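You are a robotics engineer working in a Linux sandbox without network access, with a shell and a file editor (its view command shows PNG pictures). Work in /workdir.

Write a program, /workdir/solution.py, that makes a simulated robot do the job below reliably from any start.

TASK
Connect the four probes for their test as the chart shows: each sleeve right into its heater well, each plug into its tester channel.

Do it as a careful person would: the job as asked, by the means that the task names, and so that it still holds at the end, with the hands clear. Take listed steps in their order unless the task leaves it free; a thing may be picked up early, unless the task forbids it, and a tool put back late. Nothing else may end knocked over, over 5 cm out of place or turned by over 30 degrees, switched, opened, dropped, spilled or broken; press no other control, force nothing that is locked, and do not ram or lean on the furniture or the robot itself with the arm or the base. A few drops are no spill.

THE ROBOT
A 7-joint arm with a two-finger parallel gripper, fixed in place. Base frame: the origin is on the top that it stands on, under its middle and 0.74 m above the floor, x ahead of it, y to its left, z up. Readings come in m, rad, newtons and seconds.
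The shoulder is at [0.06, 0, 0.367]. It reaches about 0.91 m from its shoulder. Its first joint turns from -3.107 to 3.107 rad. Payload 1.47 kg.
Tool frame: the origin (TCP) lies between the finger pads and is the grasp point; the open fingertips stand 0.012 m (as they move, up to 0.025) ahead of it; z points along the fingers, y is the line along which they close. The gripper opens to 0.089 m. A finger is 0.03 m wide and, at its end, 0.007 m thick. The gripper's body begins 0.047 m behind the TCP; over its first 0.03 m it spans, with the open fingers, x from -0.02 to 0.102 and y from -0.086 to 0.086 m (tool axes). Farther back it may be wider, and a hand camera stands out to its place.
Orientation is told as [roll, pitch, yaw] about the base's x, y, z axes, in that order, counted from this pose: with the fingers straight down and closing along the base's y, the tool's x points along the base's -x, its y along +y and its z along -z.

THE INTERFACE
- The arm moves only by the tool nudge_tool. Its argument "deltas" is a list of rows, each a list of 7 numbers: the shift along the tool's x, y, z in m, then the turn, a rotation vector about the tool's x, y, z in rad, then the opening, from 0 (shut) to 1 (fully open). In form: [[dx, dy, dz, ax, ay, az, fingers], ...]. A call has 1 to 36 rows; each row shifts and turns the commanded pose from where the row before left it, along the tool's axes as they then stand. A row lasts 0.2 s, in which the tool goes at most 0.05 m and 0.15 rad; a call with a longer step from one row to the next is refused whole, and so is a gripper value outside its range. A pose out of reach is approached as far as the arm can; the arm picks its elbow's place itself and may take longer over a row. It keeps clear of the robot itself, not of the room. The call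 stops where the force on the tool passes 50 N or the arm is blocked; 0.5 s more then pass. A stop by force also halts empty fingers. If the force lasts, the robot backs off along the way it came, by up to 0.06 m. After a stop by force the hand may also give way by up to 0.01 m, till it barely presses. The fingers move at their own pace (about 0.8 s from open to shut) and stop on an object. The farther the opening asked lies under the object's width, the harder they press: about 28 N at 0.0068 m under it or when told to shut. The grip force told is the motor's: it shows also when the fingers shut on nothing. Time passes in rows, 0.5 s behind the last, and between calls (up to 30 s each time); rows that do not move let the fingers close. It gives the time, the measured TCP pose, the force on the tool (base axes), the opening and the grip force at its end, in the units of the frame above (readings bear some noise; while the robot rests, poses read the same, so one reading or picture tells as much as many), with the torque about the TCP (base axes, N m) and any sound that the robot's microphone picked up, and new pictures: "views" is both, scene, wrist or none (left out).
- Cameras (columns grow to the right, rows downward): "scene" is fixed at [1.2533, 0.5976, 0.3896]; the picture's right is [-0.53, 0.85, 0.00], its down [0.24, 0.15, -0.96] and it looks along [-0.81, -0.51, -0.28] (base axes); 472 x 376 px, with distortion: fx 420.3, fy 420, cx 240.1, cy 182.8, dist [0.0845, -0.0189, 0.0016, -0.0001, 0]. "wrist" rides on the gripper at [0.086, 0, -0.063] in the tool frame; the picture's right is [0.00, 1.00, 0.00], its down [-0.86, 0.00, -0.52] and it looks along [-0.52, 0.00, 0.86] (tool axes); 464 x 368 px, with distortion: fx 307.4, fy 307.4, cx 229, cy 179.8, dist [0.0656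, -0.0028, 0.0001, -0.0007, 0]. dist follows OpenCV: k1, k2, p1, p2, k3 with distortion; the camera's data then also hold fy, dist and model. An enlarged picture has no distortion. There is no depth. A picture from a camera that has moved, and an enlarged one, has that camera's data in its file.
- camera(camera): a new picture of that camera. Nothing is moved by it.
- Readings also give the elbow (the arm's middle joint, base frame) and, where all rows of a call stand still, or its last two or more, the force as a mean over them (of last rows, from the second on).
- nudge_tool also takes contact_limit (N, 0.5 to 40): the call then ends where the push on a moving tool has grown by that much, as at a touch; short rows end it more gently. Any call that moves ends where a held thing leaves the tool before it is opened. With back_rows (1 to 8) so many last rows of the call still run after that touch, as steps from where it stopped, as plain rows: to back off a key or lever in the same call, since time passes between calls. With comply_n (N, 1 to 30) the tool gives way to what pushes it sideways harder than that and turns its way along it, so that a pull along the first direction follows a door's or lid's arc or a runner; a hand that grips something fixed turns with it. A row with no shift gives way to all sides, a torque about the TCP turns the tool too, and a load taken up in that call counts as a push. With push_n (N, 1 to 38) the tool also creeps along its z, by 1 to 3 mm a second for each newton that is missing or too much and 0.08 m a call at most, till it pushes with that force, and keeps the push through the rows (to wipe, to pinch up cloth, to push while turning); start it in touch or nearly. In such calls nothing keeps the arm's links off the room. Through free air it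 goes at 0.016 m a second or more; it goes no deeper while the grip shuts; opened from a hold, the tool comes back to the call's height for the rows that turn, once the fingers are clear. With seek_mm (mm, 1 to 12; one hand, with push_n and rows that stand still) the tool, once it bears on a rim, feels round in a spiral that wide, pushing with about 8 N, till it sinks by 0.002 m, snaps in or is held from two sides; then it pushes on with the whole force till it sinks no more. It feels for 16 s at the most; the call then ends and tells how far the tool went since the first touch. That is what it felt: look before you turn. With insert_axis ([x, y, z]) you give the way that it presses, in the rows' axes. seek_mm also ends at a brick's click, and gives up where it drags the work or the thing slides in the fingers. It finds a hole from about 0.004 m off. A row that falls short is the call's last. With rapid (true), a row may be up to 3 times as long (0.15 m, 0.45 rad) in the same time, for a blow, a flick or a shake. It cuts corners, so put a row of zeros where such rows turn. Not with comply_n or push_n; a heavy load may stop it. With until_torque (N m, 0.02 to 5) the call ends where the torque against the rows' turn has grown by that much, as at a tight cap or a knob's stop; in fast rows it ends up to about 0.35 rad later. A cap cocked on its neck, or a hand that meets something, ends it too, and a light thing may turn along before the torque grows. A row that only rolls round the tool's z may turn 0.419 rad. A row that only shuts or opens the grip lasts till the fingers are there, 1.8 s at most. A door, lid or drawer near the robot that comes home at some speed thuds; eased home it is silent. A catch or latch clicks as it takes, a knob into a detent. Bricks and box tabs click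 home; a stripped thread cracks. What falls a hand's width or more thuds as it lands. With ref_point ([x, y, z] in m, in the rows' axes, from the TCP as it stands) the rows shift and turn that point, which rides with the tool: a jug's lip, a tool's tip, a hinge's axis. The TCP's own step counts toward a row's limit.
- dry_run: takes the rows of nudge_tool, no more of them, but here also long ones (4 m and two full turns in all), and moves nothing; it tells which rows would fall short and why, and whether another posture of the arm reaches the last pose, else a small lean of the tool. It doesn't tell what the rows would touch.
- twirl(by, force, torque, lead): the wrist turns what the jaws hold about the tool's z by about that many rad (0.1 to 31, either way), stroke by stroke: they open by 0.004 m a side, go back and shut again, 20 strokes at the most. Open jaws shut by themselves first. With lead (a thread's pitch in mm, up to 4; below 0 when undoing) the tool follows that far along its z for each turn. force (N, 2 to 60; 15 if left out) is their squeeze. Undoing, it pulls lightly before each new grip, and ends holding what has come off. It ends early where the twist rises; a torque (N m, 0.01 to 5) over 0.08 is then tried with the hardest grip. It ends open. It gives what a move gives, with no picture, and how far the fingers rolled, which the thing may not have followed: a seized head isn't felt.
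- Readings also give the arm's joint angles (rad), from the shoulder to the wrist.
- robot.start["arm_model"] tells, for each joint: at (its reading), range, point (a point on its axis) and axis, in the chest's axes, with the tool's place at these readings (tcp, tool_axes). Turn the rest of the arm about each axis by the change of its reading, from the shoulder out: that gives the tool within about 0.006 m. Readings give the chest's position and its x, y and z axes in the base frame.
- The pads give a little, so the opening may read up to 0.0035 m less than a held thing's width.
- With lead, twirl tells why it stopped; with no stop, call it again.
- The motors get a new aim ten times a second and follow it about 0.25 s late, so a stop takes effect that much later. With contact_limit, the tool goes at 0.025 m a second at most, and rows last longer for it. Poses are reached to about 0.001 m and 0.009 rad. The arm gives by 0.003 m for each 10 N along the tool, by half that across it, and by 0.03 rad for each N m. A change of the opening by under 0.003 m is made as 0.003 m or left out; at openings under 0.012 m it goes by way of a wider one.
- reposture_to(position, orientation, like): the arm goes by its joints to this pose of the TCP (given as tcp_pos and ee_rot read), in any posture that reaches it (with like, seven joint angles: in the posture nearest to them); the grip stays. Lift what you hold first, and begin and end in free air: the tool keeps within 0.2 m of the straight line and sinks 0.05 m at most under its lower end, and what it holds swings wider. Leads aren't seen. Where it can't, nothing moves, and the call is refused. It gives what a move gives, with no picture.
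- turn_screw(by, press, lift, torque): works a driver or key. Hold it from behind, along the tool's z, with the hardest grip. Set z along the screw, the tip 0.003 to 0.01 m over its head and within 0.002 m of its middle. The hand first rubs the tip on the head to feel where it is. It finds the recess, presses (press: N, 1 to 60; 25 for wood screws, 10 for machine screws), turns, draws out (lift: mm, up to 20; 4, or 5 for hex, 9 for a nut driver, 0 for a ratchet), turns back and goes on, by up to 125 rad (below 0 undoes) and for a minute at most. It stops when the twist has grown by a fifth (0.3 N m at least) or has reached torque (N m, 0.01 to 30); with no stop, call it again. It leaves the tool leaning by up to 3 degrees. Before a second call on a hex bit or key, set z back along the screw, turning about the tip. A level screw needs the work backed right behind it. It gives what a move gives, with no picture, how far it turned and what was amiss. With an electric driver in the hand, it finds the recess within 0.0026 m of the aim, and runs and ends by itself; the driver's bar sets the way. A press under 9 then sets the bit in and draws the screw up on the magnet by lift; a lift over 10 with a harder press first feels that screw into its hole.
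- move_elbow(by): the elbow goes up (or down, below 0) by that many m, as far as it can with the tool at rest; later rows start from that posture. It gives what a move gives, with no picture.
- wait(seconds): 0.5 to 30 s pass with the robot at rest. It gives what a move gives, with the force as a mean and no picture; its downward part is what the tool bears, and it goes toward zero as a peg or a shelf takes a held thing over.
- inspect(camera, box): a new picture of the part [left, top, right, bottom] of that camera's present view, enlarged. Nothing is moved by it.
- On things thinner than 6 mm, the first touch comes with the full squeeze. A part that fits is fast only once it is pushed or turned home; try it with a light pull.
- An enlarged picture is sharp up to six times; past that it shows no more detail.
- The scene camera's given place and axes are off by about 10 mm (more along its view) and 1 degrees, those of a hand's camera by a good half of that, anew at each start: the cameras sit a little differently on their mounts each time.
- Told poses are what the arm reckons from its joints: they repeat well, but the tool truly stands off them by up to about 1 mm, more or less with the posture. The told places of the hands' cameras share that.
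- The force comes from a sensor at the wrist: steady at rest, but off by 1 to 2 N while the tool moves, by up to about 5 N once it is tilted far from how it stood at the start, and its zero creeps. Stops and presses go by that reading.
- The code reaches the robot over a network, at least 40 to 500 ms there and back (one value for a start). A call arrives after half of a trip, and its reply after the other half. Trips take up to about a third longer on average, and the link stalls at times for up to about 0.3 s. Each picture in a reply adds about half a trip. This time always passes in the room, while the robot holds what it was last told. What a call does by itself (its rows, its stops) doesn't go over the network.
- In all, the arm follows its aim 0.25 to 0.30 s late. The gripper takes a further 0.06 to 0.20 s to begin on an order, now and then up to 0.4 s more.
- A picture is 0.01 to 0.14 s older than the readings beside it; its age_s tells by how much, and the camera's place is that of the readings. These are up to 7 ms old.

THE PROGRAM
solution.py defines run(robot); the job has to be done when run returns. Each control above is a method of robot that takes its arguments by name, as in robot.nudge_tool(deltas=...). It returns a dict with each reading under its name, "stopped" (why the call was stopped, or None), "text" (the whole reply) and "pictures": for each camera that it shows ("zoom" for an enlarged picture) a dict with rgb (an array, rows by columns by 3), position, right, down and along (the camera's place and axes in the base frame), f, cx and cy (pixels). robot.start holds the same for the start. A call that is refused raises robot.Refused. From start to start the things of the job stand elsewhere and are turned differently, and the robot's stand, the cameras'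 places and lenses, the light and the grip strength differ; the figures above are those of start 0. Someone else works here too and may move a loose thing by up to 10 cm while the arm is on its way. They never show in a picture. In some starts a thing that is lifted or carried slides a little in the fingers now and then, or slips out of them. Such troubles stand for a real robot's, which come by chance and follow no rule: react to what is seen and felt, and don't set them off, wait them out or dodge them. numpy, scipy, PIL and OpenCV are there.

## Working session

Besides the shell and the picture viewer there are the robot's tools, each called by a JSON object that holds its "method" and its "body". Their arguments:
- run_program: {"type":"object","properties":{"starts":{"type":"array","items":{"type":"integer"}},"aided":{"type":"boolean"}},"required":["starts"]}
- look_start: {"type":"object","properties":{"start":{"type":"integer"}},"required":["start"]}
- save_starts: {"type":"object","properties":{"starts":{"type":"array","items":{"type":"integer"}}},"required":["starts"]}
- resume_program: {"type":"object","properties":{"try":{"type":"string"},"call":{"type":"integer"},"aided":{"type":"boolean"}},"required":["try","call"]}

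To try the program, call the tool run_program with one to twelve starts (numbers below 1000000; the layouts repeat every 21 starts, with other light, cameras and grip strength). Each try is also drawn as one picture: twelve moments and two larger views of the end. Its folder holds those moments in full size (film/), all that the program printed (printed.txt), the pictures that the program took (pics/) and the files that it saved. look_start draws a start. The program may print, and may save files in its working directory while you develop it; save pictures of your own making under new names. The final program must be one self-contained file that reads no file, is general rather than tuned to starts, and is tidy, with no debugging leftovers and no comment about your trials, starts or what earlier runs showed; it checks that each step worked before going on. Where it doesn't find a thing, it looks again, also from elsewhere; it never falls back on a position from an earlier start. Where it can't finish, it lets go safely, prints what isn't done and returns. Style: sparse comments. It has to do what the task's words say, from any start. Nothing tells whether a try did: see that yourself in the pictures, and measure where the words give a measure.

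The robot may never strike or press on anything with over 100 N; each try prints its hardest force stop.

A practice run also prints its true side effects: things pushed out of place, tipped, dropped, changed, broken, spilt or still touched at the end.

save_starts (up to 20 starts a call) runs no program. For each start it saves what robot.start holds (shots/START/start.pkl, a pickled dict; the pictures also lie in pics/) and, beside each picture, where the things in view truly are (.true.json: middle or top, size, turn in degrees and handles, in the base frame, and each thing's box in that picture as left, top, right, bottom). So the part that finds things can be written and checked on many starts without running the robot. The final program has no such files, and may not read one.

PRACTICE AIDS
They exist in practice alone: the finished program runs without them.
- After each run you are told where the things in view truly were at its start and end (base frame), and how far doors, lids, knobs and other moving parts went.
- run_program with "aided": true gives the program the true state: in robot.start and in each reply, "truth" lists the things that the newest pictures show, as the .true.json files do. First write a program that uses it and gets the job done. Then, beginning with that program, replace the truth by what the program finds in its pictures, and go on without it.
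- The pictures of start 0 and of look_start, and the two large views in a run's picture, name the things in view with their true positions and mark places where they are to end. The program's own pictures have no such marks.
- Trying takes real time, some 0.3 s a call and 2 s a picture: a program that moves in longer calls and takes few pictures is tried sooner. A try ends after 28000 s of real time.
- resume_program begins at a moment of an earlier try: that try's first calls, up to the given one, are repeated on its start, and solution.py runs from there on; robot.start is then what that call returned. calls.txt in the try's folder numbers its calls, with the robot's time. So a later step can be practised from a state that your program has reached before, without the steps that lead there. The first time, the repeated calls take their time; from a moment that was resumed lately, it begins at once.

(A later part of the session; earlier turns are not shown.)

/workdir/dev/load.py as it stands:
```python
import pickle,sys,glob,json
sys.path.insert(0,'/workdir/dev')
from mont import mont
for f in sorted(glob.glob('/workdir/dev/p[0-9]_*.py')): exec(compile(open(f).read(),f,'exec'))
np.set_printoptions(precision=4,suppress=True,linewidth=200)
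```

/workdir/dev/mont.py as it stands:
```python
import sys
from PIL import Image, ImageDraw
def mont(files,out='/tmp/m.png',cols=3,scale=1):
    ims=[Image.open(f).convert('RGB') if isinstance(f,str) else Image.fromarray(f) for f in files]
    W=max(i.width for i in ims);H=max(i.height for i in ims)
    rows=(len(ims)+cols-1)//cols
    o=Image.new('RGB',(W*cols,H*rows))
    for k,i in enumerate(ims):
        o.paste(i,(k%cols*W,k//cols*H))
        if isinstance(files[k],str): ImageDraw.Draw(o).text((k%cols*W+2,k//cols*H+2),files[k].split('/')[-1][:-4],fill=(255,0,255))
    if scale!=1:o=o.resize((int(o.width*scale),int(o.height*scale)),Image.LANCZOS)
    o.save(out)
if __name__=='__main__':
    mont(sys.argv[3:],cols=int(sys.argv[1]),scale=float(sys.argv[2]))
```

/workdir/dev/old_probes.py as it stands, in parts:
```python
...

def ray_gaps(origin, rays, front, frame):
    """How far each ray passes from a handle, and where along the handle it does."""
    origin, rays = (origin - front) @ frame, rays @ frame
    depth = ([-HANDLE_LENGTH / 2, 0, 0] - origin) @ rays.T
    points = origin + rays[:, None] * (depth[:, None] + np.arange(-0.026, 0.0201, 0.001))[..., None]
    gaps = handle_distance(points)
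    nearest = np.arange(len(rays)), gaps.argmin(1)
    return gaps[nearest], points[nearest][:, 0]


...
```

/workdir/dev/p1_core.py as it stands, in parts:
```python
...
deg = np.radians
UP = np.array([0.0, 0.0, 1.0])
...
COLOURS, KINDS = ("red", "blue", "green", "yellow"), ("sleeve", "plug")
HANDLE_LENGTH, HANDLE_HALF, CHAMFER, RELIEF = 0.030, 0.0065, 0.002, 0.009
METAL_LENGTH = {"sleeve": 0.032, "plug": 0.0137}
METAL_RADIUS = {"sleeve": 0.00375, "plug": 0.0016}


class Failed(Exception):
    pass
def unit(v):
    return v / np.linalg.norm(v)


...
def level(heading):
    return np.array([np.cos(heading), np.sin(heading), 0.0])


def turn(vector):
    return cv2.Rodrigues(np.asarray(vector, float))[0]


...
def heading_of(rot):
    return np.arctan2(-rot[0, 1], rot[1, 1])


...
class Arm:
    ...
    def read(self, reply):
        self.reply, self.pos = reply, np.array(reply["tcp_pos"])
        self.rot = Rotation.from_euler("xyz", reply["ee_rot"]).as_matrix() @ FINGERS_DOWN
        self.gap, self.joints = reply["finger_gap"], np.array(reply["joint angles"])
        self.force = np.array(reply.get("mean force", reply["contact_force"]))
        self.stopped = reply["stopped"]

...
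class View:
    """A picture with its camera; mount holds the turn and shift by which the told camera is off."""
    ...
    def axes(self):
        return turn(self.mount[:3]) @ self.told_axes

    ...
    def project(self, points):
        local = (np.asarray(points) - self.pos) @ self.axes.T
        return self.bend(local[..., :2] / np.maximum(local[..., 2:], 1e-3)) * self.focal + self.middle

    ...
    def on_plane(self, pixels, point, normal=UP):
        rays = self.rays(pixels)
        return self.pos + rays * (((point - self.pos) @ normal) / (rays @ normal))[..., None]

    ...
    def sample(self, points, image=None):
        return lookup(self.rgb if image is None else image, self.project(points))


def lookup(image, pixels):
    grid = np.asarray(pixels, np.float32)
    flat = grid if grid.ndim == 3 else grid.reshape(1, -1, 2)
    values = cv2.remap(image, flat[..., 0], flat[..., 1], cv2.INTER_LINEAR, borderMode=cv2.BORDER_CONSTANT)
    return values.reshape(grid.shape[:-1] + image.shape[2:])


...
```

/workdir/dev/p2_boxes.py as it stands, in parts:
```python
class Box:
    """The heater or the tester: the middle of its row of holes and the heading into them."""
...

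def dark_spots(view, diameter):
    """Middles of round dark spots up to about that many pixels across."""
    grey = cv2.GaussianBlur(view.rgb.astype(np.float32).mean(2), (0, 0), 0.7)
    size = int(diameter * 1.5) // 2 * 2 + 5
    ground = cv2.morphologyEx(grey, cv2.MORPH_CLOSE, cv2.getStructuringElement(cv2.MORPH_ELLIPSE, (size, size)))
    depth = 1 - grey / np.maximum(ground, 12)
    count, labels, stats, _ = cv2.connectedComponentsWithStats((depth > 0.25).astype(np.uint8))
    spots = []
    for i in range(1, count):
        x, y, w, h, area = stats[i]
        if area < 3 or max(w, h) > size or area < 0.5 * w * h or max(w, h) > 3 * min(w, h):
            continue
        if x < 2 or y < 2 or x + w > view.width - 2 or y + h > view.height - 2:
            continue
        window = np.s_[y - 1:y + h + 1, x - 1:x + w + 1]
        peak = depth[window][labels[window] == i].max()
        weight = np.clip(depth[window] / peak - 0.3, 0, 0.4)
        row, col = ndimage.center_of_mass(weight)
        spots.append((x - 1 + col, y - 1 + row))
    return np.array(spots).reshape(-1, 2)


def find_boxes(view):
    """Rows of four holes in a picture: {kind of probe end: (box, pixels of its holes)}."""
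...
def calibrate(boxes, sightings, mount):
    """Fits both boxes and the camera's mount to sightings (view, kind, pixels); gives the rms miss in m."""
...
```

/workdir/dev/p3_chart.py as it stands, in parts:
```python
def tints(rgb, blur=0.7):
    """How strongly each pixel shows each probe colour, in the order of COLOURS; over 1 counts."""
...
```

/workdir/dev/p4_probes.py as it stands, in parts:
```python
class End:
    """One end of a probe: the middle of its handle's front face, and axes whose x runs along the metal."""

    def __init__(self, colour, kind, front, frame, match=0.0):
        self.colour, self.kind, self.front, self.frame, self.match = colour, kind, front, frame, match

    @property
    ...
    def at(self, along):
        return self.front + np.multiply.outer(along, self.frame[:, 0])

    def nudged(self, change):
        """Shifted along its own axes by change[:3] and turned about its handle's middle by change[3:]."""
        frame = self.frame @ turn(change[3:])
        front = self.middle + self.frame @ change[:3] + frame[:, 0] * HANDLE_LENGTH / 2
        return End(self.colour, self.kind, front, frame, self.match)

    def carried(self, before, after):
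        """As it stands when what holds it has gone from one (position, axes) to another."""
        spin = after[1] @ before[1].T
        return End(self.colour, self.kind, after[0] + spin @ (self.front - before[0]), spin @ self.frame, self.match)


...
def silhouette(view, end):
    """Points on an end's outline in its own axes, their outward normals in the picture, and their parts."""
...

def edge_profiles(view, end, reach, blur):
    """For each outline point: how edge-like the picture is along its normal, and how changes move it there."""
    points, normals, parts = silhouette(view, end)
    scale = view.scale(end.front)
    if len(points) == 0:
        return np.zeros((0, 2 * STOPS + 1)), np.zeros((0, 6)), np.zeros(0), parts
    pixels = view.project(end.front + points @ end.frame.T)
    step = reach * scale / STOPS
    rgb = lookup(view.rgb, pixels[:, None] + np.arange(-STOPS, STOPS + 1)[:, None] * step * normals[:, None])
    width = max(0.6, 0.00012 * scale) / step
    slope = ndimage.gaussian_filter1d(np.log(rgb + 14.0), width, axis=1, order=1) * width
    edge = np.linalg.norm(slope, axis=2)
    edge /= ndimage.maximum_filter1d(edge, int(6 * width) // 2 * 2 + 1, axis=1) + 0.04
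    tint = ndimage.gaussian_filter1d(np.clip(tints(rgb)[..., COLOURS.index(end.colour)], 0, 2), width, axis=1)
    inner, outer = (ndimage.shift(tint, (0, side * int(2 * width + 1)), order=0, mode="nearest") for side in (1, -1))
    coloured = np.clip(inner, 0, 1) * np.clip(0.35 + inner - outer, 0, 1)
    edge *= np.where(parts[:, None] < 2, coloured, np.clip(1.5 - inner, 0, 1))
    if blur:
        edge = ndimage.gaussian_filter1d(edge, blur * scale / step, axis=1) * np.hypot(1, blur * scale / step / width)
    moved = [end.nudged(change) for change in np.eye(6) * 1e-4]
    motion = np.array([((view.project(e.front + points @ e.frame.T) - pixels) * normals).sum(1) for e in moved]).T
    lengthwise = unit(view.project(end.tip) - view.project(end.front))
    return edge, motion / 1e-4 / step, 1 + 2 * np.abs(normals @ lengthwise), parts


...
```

```bash
cd /workdir; cat > /tmp/t6.py <<'E'
exec(open('/workdir/dev/load.py').read())
for s in (0,1,2,42,43,100):
    P=pickle.load(open(f'shots/{s}/start.pkl','rb'))['pictures']['wrist']; print({k:P[k] for k in ('f','fy','cx','cy','dist') if k in P})
for s in (6,10,11):
    L=pickle.load(open(f'/workdir/runs/008_start{s}/log.pkl','rb'))
    mount=np.zeros(6); S=[]; boxes={}
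    for l in L:
        v=View(l['P'],mount); f=find_boxes(v)
        k=l.get('kind')
        if k in f and v.focal[0]>320: S.append((v,k,f[k][1])); boxes[k]=f[k][0]
    print(s,len(S),calibrate(boxes,S,mount),mount,[b.middle for b in boxes.values()])
    F=[(v.focal.copy()) for v,_,_ in S]
    for g in (0.98,0.99,1.0,1.01,1.02):
        for (v,_,_),f in zip(S,F): v.focal=f*g
        print('  ',g,round(calibrate(boxes,S,mount)*1000,3),mount,[b.middle for b in boxes.values()])
E
python3 /tmp/t6.py
```

```text
{'f': 307.4, 'fy': 307.4, 'cx': 229.0, 'cy': 179.8, 'dist': array([ 0.0656, -0.0028,  0.0001, -0.0007,  0.    ])}
{'f': 307.4, 'fy': 307.4, 'cx': 229.0, 'cy': 179.8, 'dist': array([ 0.0656, -0.0028,  0.0001, -0.0007,  0.    ])}
{'f': 307.4, 'fy': 307.4, 'cx': 229.0, 'cy': 179.8, 'dist': array([ 0.0656, -0.0028,  0.0001, -0.0007,  0.    ])}
{'f': 307.4, 'fy': 307.4, 'cx': 229.0, 'cy': 179.8, 'dist': array([ 0.0656, -0.0028,  0.0001, -0.0007,  0.    ])}
{'f': 307.4, 'fy': 307.4, 'cx': 229.0, 'cy': 179.8, 'dist': array([ 0.0656, -0.0028,  0.0001, -0.0007,  0.    ])}
{'f': 307.4, 'fy': 307.4, 'cx': 229.0, 'cy': 179.8, 'dist': array([ 0.0656, -0.0028,  0.0001, -0.0007,  0.    ])}
6 13 0.00011004973166874431 [-0.0064  0.0004  0.006   0.0016  0.0068  0.0019] [array([0.621 , 0.0547, 0.045 ]), array([0.401, 0.055, 0.045])]
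   0.98 0.16 [-0.0083  0.0003  0.0055  0.0016  0.0072  0.0063] [array([0.621 , 0.0547, 0.045 ]), array([0.401 , 0.0551, 0.045 ])]
   0.99 0.122 [-0.0074  0.0003  0.0058  0.0016  0.007   0.0041] [array([0.621 , 0.0547, 0.045 ]), array([0.401, 0.055, 0.045])]
   1.0 0.11 [-0.0064  0.0004  0.006   0.0016  0.0068  0.0019] [array([0.621 , 0.0547, 0.045 ]), array([0.401, 0.055, 0.045])]
   1.01 0.129 [-0.0055  0.0005  0.0061  0.0016  0.0067 -0.0003] [array([0.621 , 0.0547, 0.045 ]), array([0.401, 0.055, 0.045])]
   1.02 0.169 [-0.0047  0.0006  0.0061  0.0016  0.0065 -0.0025] [array([0.621 , 0.0547, 0.045 ]), array([0.401, 0.055, 0.045])]
10 12 0.00011971675613680333 [-0.0004  0.0006  0.0063 -0.0046 -0.0033 -0.0087] [array([0.6694, 0.0544, 0.0449]), array([0.4494, 0.0544, 0.0449])]
   0.98 0.165 [-0.0022  0.0006  0.0059 -0.0046 -0.0029 -0.0043] [array([0.6694, 0.0544, 0.0449]), array([0.4494, 0.0544, 0.0449])]
   0.99 0.131 [-0.0013  0.0006  0.006  -0.0046 -0.0031 -0.0065] [array([0.6694, 0.0544, 0.0449]), array([0.4494, 0.0544, 0.0449])]
   1.0 0.12 [-0.0004  0.0006  0.0063 -0.0046 -0.0033 -0.0087] [array([0.6694, 0.0544, 0.0449]), array([0.4494, 0.0544, 0.0449])]
   1.01 0.136 [ 0.0005  0.0007  0.0066 -0.0045 -0.0034 -0.0109] [array([0.6694, 0.0543, 0.0449]), array([0.4494, 0.0543, 0.0449])]
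   1.02 0.171 [ 0.0014  0.0008  0.0069 -0.0045 -0.0036 -0.0131] [array([0.6694, 0.0543, 0.0449]), array([0.4494, 0.0543, 0.0449])]
11 14 0.0001325863691080134 [-0.005   0.0005  0.0092 -0.0068 -0.0047 -0.0014] [array([ 0.6187, -0.0441,  0.0446]), array([ 0.3986, -0.0443,  0.0446])]
   0.98 0.181 [-0.0068  0.0005  0.0091 -0.0068 -0.0044  0.0029] [array([ 0.6187, -0.044 ,  0.0447]), array([ 0.3986, -0.0443,  0.0447])]
   0.99 0.146 [-0.0059  0.0005  0.0091 -0.0068 -0.0046  0.0007] [array([ 0.6187, -0.044 ,  0.0446]), array([ 0.3986, -0.0443,  0.0446])]
   1.0 0.133 [-0.005   0.0005  0.0092 -0.0068 -0.0047 -0.0014] [array([ 0.6187, -0.0441,  0.0446]), array([ 0.3986, -0.0443,  0.0446])]
   1.01 0.147 [-0.0042  0.0005  0.0094 -0.0068 -0.0049 -0.0035] [array([ 0.6187, -0.0441,  0.0446]), array([ 0.3986, -0.0444,  0.0446])]
   1.02 0.181 [-0.0033  0.0004  0.0096 -0.0068 -0.0051 -0.0057] [array([ 0.6187, -0.0441,  0.0446]), array([ 0.3986, -0.0444,  0.0446])]
```

```bash
cd /workdir; cat > /tmp/t5.py <<'E'
exec(open('/tmp/t3.py').read().split("if __name__")[0])
ims=[]; rng=np.random.default_rng(1)
L=pickle.load(open('/workdir/runs/010_start1/log.pkl','rb'))
def big(v,e,box,k=3,g=0.55):
    x0,y0,x1,y1=box
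    im=(np.clip((v.rgb[y0:y1,x0:x1]/255.)**g,0,1)*255).astype(np.uint8); im=cv2.resize(im,None,fx=k,fy=k,interpolation=cv2.INTER_CUBIC)
    p,n,_=silhouette(v,e)
    for q in (v.project(e.front+p@e.frame.T)-[x0,y0]+0.5)*k-0.5: cv2.circle(im,(int(q[0]*16),int(q[1]*16)),24,(0,255,255),-1,cv2.LINE_AA,4)
    return im
for g,idx,dy in ((2,(1,3),0.0014),(27,(26,29),0.0001)):
    l=L[g]; v0=View(l['P'],l['mount'])
    h=heading_of(l['R']); e0=End(l['col'],l['kind'],l['front'],turn([0,0,h]))
    for i in idx:
        v=View(L[i]['P'],L[i]['mount']); e=e0.nudged(np.array([0,dy,0,0,0,0])).carried((v0.pos,v0.axes.T),(v.pos,v.axes.T)) if i>g else e0
        c=v.project(e.middle).astype(int)
        ims.append(big(v,e,(c[0]-60,40,c[0]+60,374)))
mont(ims,cols=4)
E
python3 /tmp/t5.py
```

```text
(no output)
```

View /tmp/m.png

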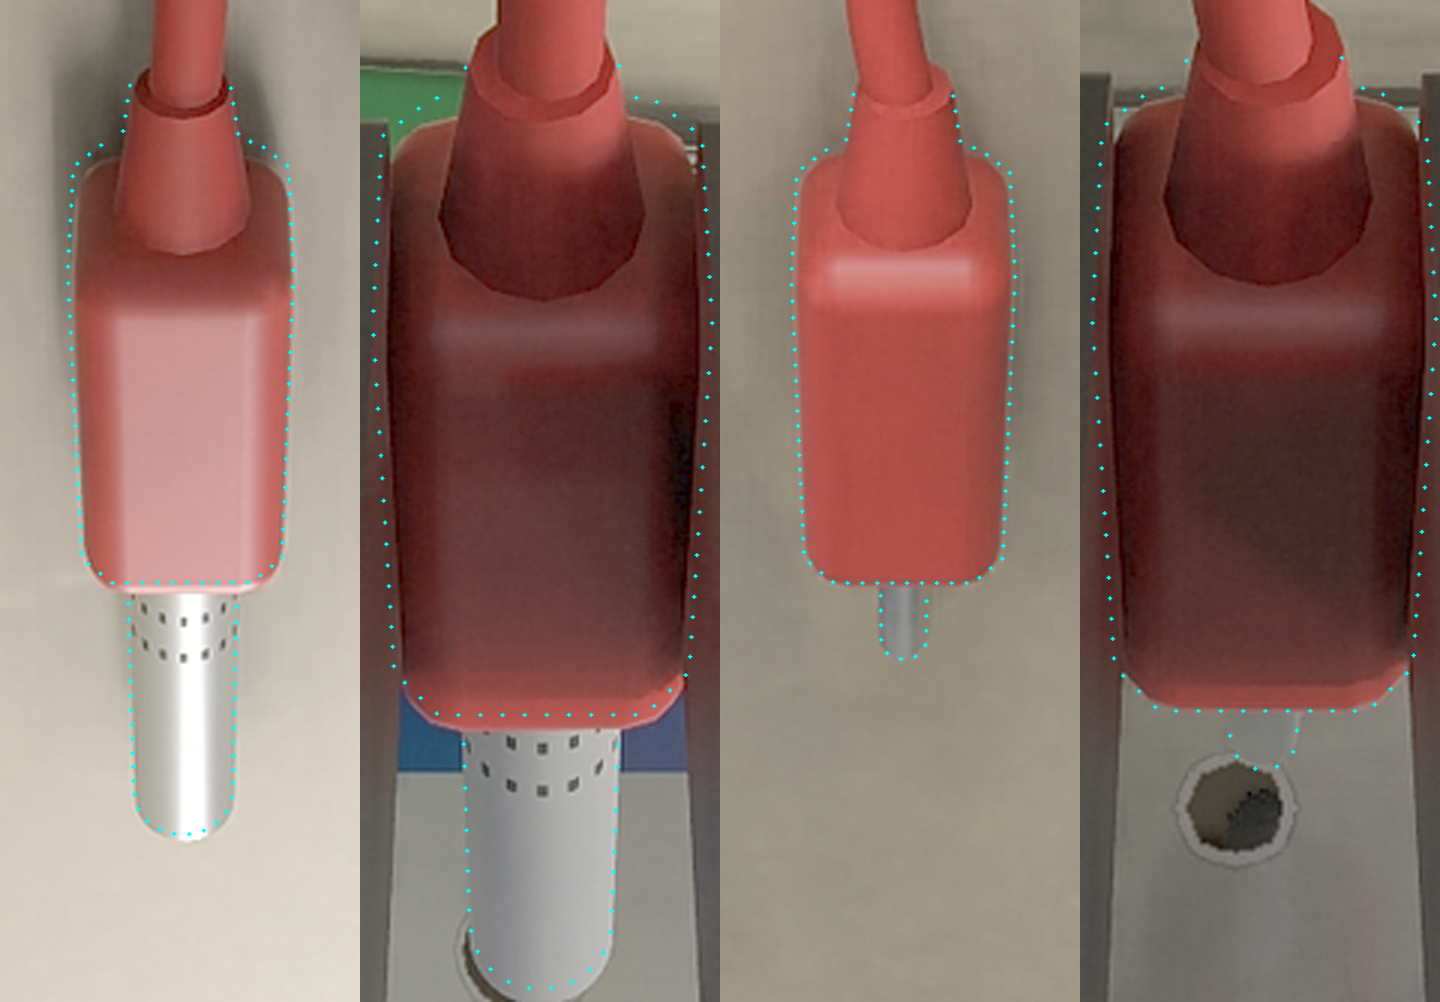

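```bash
cd /workdir; python3 - <<'E'
s=open('/workdir/dev/p4_probes.py').read()
s=s.replace('''    def __init__(self, colour, kind, front, frame, match=0.0):
        self.colour, self.kind, self.front, self.frame, self.match = colour, kind, front, frame, match
''','''    def __init__(self, colour, kind, front, frame):
        self.colour, self.kind, self.front, self.frame = colour, kind, front, frame
        self.match = self.far_match = 0.0
''')
s=s.replace("front, frame, self.match)","front, frame)").replace("spin @ self.frame, self.match)","spin @ self.frame)")
i=s.index("def edge_profiles")
s=s[:i]+'''def edge_profiles(view, end, reach, blur, held):
    """For each outline point: the edges along its normal, how a nudge moves it there, its weight, where it is."""
    points, normals, parts = silhouette(view, end)
    if held:
        free = (parts != 0) | (np.abs(normals[:, 0]) < 0.85)
        points, normals, parts = points[free], normals[free], parts[free]
    if len(points) == 0:
        return np.zeros((0, 2 * STOPS + 1)), np.zeros((0, 6)), np.zeros(0), np.zeros(0)
    scale, pixels = view.scale(end.front), view.project(end.front + points @ end.frame.T)
    step = reach * scale / STOPS
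    rgb = lookup(view.rgb, pixels[:, None] + np.arange(-STOPS, STOPS + 1)[:, None] * step * normals[:, None])
    width = max(0.6, 0.00014 * scale) / step
    edge = np.linalg.norm(ndimage.gaussian_filter1d(np.log(rgb + 14.0), width, axis=1, order=1), axis=2) * width
    edge /= ndimage.maximum_filter1d(edge, int(3 * width) * 2 + 1, axis=1) + 0.04
    tint = ndimage.gaussian_filter1d(np.clip(tints(rgb)[..., COLOURS.index(end.colour)], 0, 2), width, axis=1)
    inner, outer = (ndimage.shift(tint, (0, side * int(2 * width + 1)), order=0, mode="nearest") for side in (1, -1))
    edge *= np.where(parts[:, None] < 2, np.clip(inner, 0, 1) * np.clip(0.35 + inner - outer, 0, 1),
                     np.clip(1.5 - inner, 0, 1))
    if blur:
        edge = ndimage.gaussian_filter1d(edge, blur * scale / step, axis=1) * np.hypot(1, blur * scale / step / width)
    moved = [end.nudged(change) for change in np.eye(6) * 1e-4]
    motion = np.array([((view.project(e.front + points @ e.frame.T) - pixels) * normals).sum(1) for e in moved]).T
    lengthwise = unit(view.project(end.tip) - view.project(end.front))
    return edge, motion / 1e-4 / step, 1 + 2 * np.abs(normals @ lengthwise), np.where(parts < 2, -1.0, points[:, 0])


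def fit_end(views, end, spread, held=False):
    """Fits an end to the edges in the views; spread is how far off it may be, in the terms of End.nudged."""
    random, spread, total = np.random.default_rng(0), np.array(spread, float), np.zeros(6)
    for share, reach, blur in ((1.0, 0.008, 0.0006), (0.4, 0.004, 0.0002), (0.15, 0.003, 0.0)):
        found = [edge_profiles(view, end, reach, blur, held) for view in views]
        edge, motion, weight, along = (np.concatenate(column) for column in zip(*found))
        if (along < 0).sum() < 10:
            return end.nudged(np.zeros(6))

        def strength(changes):
            stops = np.clip(np.rint(changes @ motion.T).astype(int) + STOPS, 0, 2 * STOPS)
            return edge[np.arange(len(edge)), stops]

        mean, scatter = np.zeros(6), np.diag(spread * share) ** 2
        for _ in range(10):
            changes = random.multivariate_normal(mean, scatter, 500)
            cost = 0.012 * np.log1p(((total + changes) / (spread + 1e-9)) ** 2).sum(1)
            best = changes[np.argsort(cost - strength(changes) @ weight / weight.sum())[:40]]
            mean, scatter = best.mean(0), 1.5 * np.cov(best.T) + np.diag(spread * 0.01) ** 2
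        end, total = end.nudged(mean), total + mean
    far = along > METAL_LENGTH["plug"] + 0.003
    end.match, end.far_match = strength(mean)[along < 0].mean(), strength(mean)[far].sum() / max(far.sum(), 1)
    return end


def cover(view, colour, fronts, frames):
    """How well the patch of that colour agrees with a handle at each of the places."""
    inside = [[x, y, 0] for x in np.arange(-0.027, 0, 0.006) for y in (-0.004, 0.004)]
    inside += [[x, 0, 0] for x in (-0.033, -0.036, -0.039, -0.042)]
    outside = [[x, y, 0] for x in (-0.034, -0.02, -0.006) for y in (-0.013, 0.013)] + [[0.009, 0, 0.003]] * 3
    points = fronts[:, None] + np.einsum("nij,kj->nki", frames, np.array(inside + outside))
    shown = view.sample(points, np.clip(tints(view.rgb, 1.2)[..., COLOURS.index(colour)] - 0.5, 0, 1))
    return shown[:, :len(inside)].mean(1) - 0.7 * shown[:, len(inside):].mean(1)


def end_at(view, colour, middle):
    """The end whose handle lies about there."""
    places = list(itertools.product(deg(np.arange(0, 360, 10)), np.arange(0.009, 0.0211, 0.003)))
    frames = np.array([turn(heading * UP) for heading, _ in places])
    fronts = np.array([middle + level(heading) * ahead for heading, ahead in places])
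    score = cover(view, colour, fronts, frames)
    opposite = frames[:, :, 0] @ frames[score.argmax(), :, 0] < 0
    ends = [fit_end([view], End(colour, "sleeve", fronts[i], frames[i]), LYING)
            for i in (score.argmax(), np.where(opposite, score, -9).argmax())]
    end = max(ends, key=lambda e: e.match + cover(view, colour, e.front[None], e.frame[None])[0])
    return end if end.far_match > 0.3 else fit_end([view], End(colour, "plug", end.front, end.frame), LYING)


class Sight:
    """The loose ends that a picture shows, and by colour the points of the table that probes cover."""

    def __init__(self, view, bench, solids):
        self.view, self.ends, self.spots, self.leads = view, [], {}, {}
        ground = view.on_plane(np.dstack(np.meshgrid(range(view.width), range(view.height))), HANDLE_HALF * UP)
        local, scale = bench.local(ground), view.scale(ground)
        shown = ((np.abs(local[..., 0]) < 0.6) & (np.abs(local[..., 1] - 0.1) < 0.27) & (scale > 0)).astype(np.uint8)
        for corners in solids:
            if (view.scale(corners) > 0).all():
                cv2.fillConvexPoly(shown, cv2.convexHull(view.project(corners).astype(np.int32)), 0)
        masks = (tints(view.rgb) > 1) & (shown[..., None] > 0)
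        size = int(0.003 * np.median(scale)) * 2 + 3
        disc = cv2.getStructuringElement(cv2.MORPH_ELLIPSE, (size, size))
        for colour, mask in zip(COLOURS, np.moveaxis(masks, -1, 0)):
            bridged = cv2.morphologyEx(mask.astype(np.uint8), cv2.MORPH_CLOSE, disc) & (
                cv2.dilate((masks.any(2) & ~mask).astype(np.uint8), np.ones((5, 5))) | mask)
            half = cv2.distanceTransform(bridged, cv2.DIST_L2, 5) / np.abs(scale)
            self.spots[colour] = thinned(ground[mask])
            self.leads[colour] = thinned(ground[mask & (ndimage.maximum_filter(half, 2 * size) < 0.004)])
            labels, count = ndimage.label(half > 0.0045)
            for patch in (labels == i + 1 for i in range(count)):
                points = ground[patch]
                if 1e-5 < (scale[patch] ** -2).sum() < 7e-4 and np.ptp(points, axis=0).max() < 0.06:
                    self.ends.append(end_at(view, colour, points.mean(0)))
        self.rejected = [end for end in self.ends if end.match <= 0.3] #D
        self.ends = sorted((end for end in self.ends if end.match > 0.3), key=lambda end: -end.match)


def thinned(points):
    return points[np.unique(np.rint(points[:, :2] / 0.0015), axis=0, return_index=True)[1]]
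'''
open('/workdir/dev/p4_probes.py','w').write(s)
s=open('/workdir/dev/p1_core.py').read()
s=s.replace('''"plug": 0.0016}
''','''"plug": 0.0016}
LYING = (0.003, 0.003, 0.001, 0, 0.03, 0.12)
STOPS = 60
''')
open('/workdir/dev/p1_core.py','w').write(s)
s=open('/workdir/dev/p2_boxes.py').read()
s=s.replace('''

def dark_spots''','''
    def corners(self, low, high):
        return np.array([self.at(*corner) for corner in itertools.product(*zip(low, high))])


def dark_spots''',1)
open('/workdir/dev/p2_boxes.py','w').write(s)
E
cat > /tmp/t7.py <<'E'
exec(open('/tmp/t3.py').read().split("if __name__")[0])
ims=[]
for s in (12,13,14,15,16,18,20):
    L=pickle.load(open(f'/workdir/runs/011_start{s}/log.pkl','rb'))
    boxes={k:Box(*b) for k,b in L[0]['boxes'].items()}
    bench=Box((boxes['sleeve'].middle+boxes['plug'].middle)/2,boxes['sleeve'].heading)
    solids=[b.corners((-0.1,-0.11,0),(0.1,0.004,0.118)) for b in boxes.values()]
    for l in L:
        if l['tag']!='survey': continue
        v=View(l['P'],l['mount']); t=time.time(); S=Sight(v,bench,solids)
        T=[(t['name'],np.array(t['centre'])) for t in l['truth'] if t['name'].endswith(('sleeve','plug'))]
        im=v.rgb.copy(); o=[]
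        for e in S.ends+S.rejected:
            n,c=min(T,key=lambda t:np.linalg.norm(t[1]-e.front)); ok=n.split()[0]==e.colour and n.split()[-1]==e.kind and np.linalg.norm(c-e.front)<0.015
            o.append(f"{e.colour[0]}{e.kind[0]} {e.match:.2f}/{e.far_match:.2f} {np.degrees(e.heading):.0f}{'' if ok else ' BAD'}")
            cv2.line(im,*[tuple(int(a) for a in q) for q in v.project(e.at(np.array([-0.03,METAL_LENGTH[e.kind]])))],(255,0,255),1)
        for c in COLOURS:
            for q in v.project(S.leads[c]).astype(int): im[min(q[1],367),min(q[0],463)]=255
        print(s,len(T),round(time.time()-t,1),o); ims.append(im)
mont(ims[2:11],cols=3)
E
python3 /tmp/t7.py
```

```text
12 8 0.9 ['rs 0.81/0.30 -179 BAD', 'gp 0.81/0.00 -170', 'bp 0.79/0.00 -180', 'yp 0.78/0.00 -174', 'rs 0.77/0.59 -1']
12 8 0.8 ['gp 0.81/0.00 -168', 'bs 0.78/0.50 4', 'rs 0.77/0.64 1', 'ys 0.77/0.60 4', 'gs 0.76/0.65 12', 'bs 0.63/0.33 -172 BAD']
13 8 0.8 ['bp 0.87/0.00 172', 'gp 0.84/0.00 -164', 'rp 0.83/0.00 -174', 'yp 0.80/0.00 172']
13 8 0.9 ['bp 0.88/0.00 173', 'rp 0.82/0.00 -173', 'rs 0.82/0.52 11', 'bs 0.82/0.51 -15', 'gs 0.80/0.38 32', 'ys 0.65/0.53 -10']
14 8 0.6 ['gp 0.84/0.00 -176', 'bp 0.81/0.00 -169', 'rp 0.80/0.00 -171', 'ys 0.71/0.39 170 BAD']
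14 8 0.8 ['yp 0.82/0.00 174', 'gp 0.80/0.00 -176', 'gs 0.80/0.58 2', 'rs 0.78/0.76 4', 'ys 0.74/0.55 -9', 'bs 0.72/0.84 14']
15 8 0.9 ['rp 0.80/0.00 170', 'gp 0.79/0.00 178', 'bp 0.77/0.00 179', 'gp 0.77/0.00 -12 BAD', 'yp 0.76/0.00 -177']
15 8 0.9 ['bp 0.79/0.00 179', 'rs 0.78/0.61 -12', 'ys 0.77/0.68 6', 'rs 0.76/0.31 173 BAD', 'gs 0.76/0.51 1', 'bs 0.73/0.60 -2']
16 8 1.1 ['rs 0.81/0.32 -172 BAD', 'bp 0.81/0.00 175', 'bp 0.81/0.00 -4 BAD', 'yp 0.79/0.00 -173', 'yp 0.79/0.00 3 BAD', 'gs 0.76/0.33 -155 BAD', 'rs 0.74/0.65 9']
16 8 0.6 ['rs 0.78/0.64 5', 'bs 0.77/0.60 -7', 'gs 0.76/0.58 -0', 'ys 0.76/0.61 4', 'bp 0.30/0.00 -81 BAD']
18 8 1.0 ['rp 0.80/0.00 165', 'bp 0.78/0.00 -179', 'gp 0.77/0.00 -179', 'gs 0.77/0.61 -7', 'yp 0.73/0.00 169']
18 8 0.9 ['rp 0.80/0.00 168', 'gs 0.79/0.59 -7', 'rs 0.77/0.62 -17', 'bs 0.74/0.63 -0', 'ys 0.74/0.60 -10', 'ys 0.57/0.41 88 BAD']
20 8 1.0 ['gp 0.80/0.00 -2 BAD', 'rp 0.79/0.00 171', 'rp 0.78/0.00 -3 BAD', 'yp 0.77/0.00 169', 'gp 0.77/0.00 -175', 'bp 0.75/0.00 177']
20 8 0.6 ['rs 0.74/0.55 -5', 'ys 0.73/0.51 -8', 'gs 0.73/0.53 -0', 'bs 0.72/0.47 -1']
```

View /tmp/m.png

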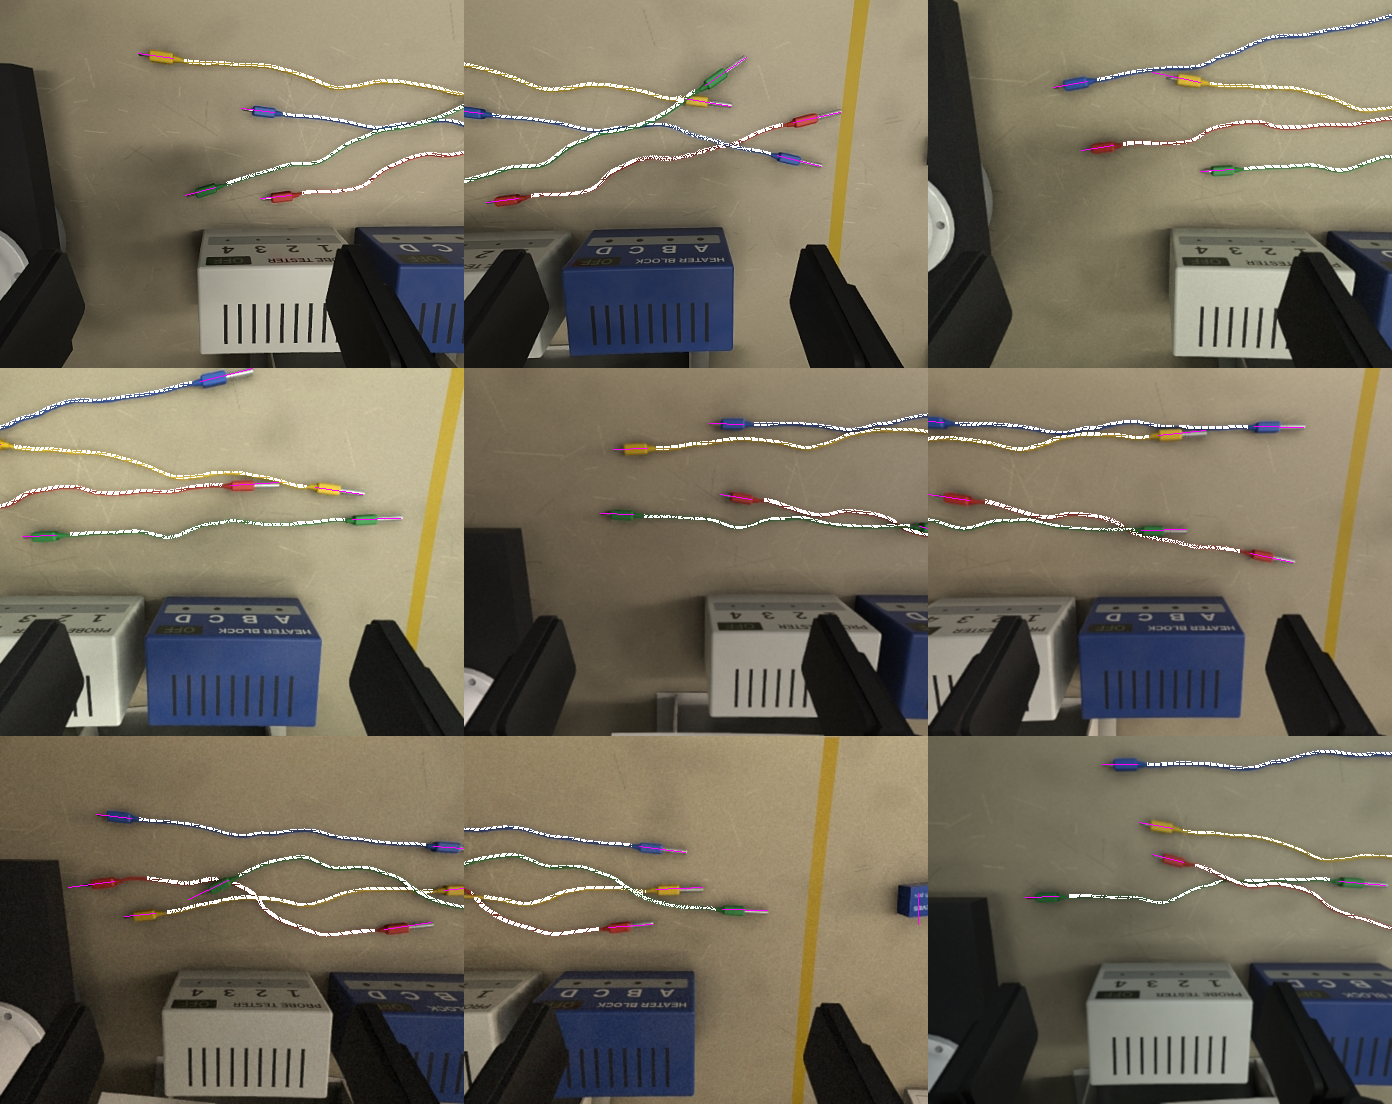

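```bash
cd /workdir; cat > /tmp/t8.py <<'E'
exec(open('/tmp/t3.py').read().split("if __name__")[0])
def feat(v,e):
    x,y=np.meshgrid(np.arange(0.018,0.0301,0.001),np.array([-0.009,-0.007,-0.002,-0.001,0,0.001,0.002,0.007,0.009]))
    rgb=v.sample(e.front+x[...,None]*e.frame[:,0]+y[...,None]*e.frame[:,1]); ok=tints(rgb,0.1).max(2)<0.6
    l=np.log(rgb+10.0); core=l[2:7][ok[2:7]]; fl=l[[0,1,7,8]][ok[[0,1,7,8]]]
    if len(core)<5 or len(fl)<5: return 0,0
    d=np.median(core,0)-np.median(fl,0)
    return d[2]-d[0], np.percentile(core.mean(1),85)-np.median(fl.mean(1))
R={'sleeve':[],'plug':[],'none':[]}
def do(v,bench,solids,T):
    S=Sight(v,bench,solids)
    for e in S.ends:
        if not v.inside(v.project(e.at(np.array([-0.039,0.03]))),2).all(): continue
        n,c=min([t for t in T if t[0].startswith(e.colour)],key=lambda t:np.linalg.norm(t[1]-e.front)); k=n.split()[-1] if np.linalg.norm(c-e.front)<0.03 else 'none'
        s=fit_end([v],End(e.colour,'sleeve',e.front,e.frame),LYING)
        R[k].append((*feat(v,e),s.far_match,e.match,cover(v,e.colour,e.front[None],e.frame[None])[0]))
for s in (12,13,14,15,16,18,20):
    L=pickle.load(open(f'/workdir/runs/011_start{s}/log.pkl','rb'))
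    boxes={k:Box(*b) for k,b in L[0]['boxes'].items()}
    bench=Box((boxes['sleeve'].middle+boxes['plug'].middle)/2,boxes['sleeve'].heading)
    solids=[b.corners((-0.1,-0.11,0),(0.1,0.004,0.118)) for b in boxes.values()]
    for l in L:
        if 'truth' in l: T=[(t['name'],np.array(t['centre'])) for t in l['truth'] if t['name'].endswith(('sleeve','plug'))]
        if l['tag']=='survey' or 'centre' in l: do(View(l['P'],l['mount']),bench,solids,T)
for s in (1,2,3,4,5,6,7,8,9,11):
    L=pickle.load(open(f'/workdir/runs/007_start{s}/log.pkl','rb')); V=[View(l['P'],np.zeros(6)) for l in L]; boxes={}
    for v in V[:4]: boxes.update({k:b for k,(b,_) in find_boxes(v).items()})
    if len(boxes)<2: continue
    bench=Box((boxes['sleeve'].middle+boxes['plug'].middle)/2,boxes['sleeve'].heading)
    solids=[b.corners((-0.11,-0.11,0),(0.11,0.012,0.125)) for b in boxes.values()]
    T=[(t['name'],np.array(t.get('centre',t.get('middle',[9,9,9])))) for f in glob.glob(f'shots/{s}/pics/*scene.true.json') for t in (lambda j: j if isinstance(j,list) else j.get('things',j.get('truth')))(json.load(open(f))) if t['name'].endswith(('sleeve','plug'))]
    if len(T)==8:
        for v in V[1:3]: do(v,bench,solids,T)
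for k,r in R.items():
    r=np.array(r); print(k,len(r)); print(np.percentile(r,[0,2,10,50,90,98,100],axis=0).round(2).T)
E
python3 /tmp/t8.py
```

```text
sleeve 101
[[-0.03  0.06  0.14  0.18  0.22  0.24  0.25]
 [ 0.24  0.25  0.35  0.43  0.6   0.76  1.29]
 [ 0.32  0.45  0.49  0.58  0.65  0.69  0.76]
 [ 0.49  0.55  0.65  0.74  0.8   0.82  0.86]
 [ 0.73  0.81  0.92  1.    1.    1.    1.  ]]
plug 104
[[-0.09 -0.02 -0.01 -0.    0.01  0.02  0.03]
 [-0.13 -0.04 -0.03  0.    0.03  0.07  0.52]
 [ 0.08  0.08  0.11  0.18  0.26  0.45  0.49]
 [ 0.36  0.57  0.63  0.77  0.82  0.84  0.87]
 [ 0.59  0.83  0.96  1.    1.    1.    1.  ]]
none 3
[[-0.02 -0.02 -0.01 -0.01  0.01  0.01  0.01]
 [-0.   -0.   -0.    0.01  0.01  0.01  0.01]
 [ 0.19  0.2   0.23  0.4   0.49  0.51  0.51]
 [ 0.3   0.3   0.31  0.31  0.52  0.56  0.57]
 [ 0.61  0.61  0.62  0.64  0.78  0.81  0.81]]
```

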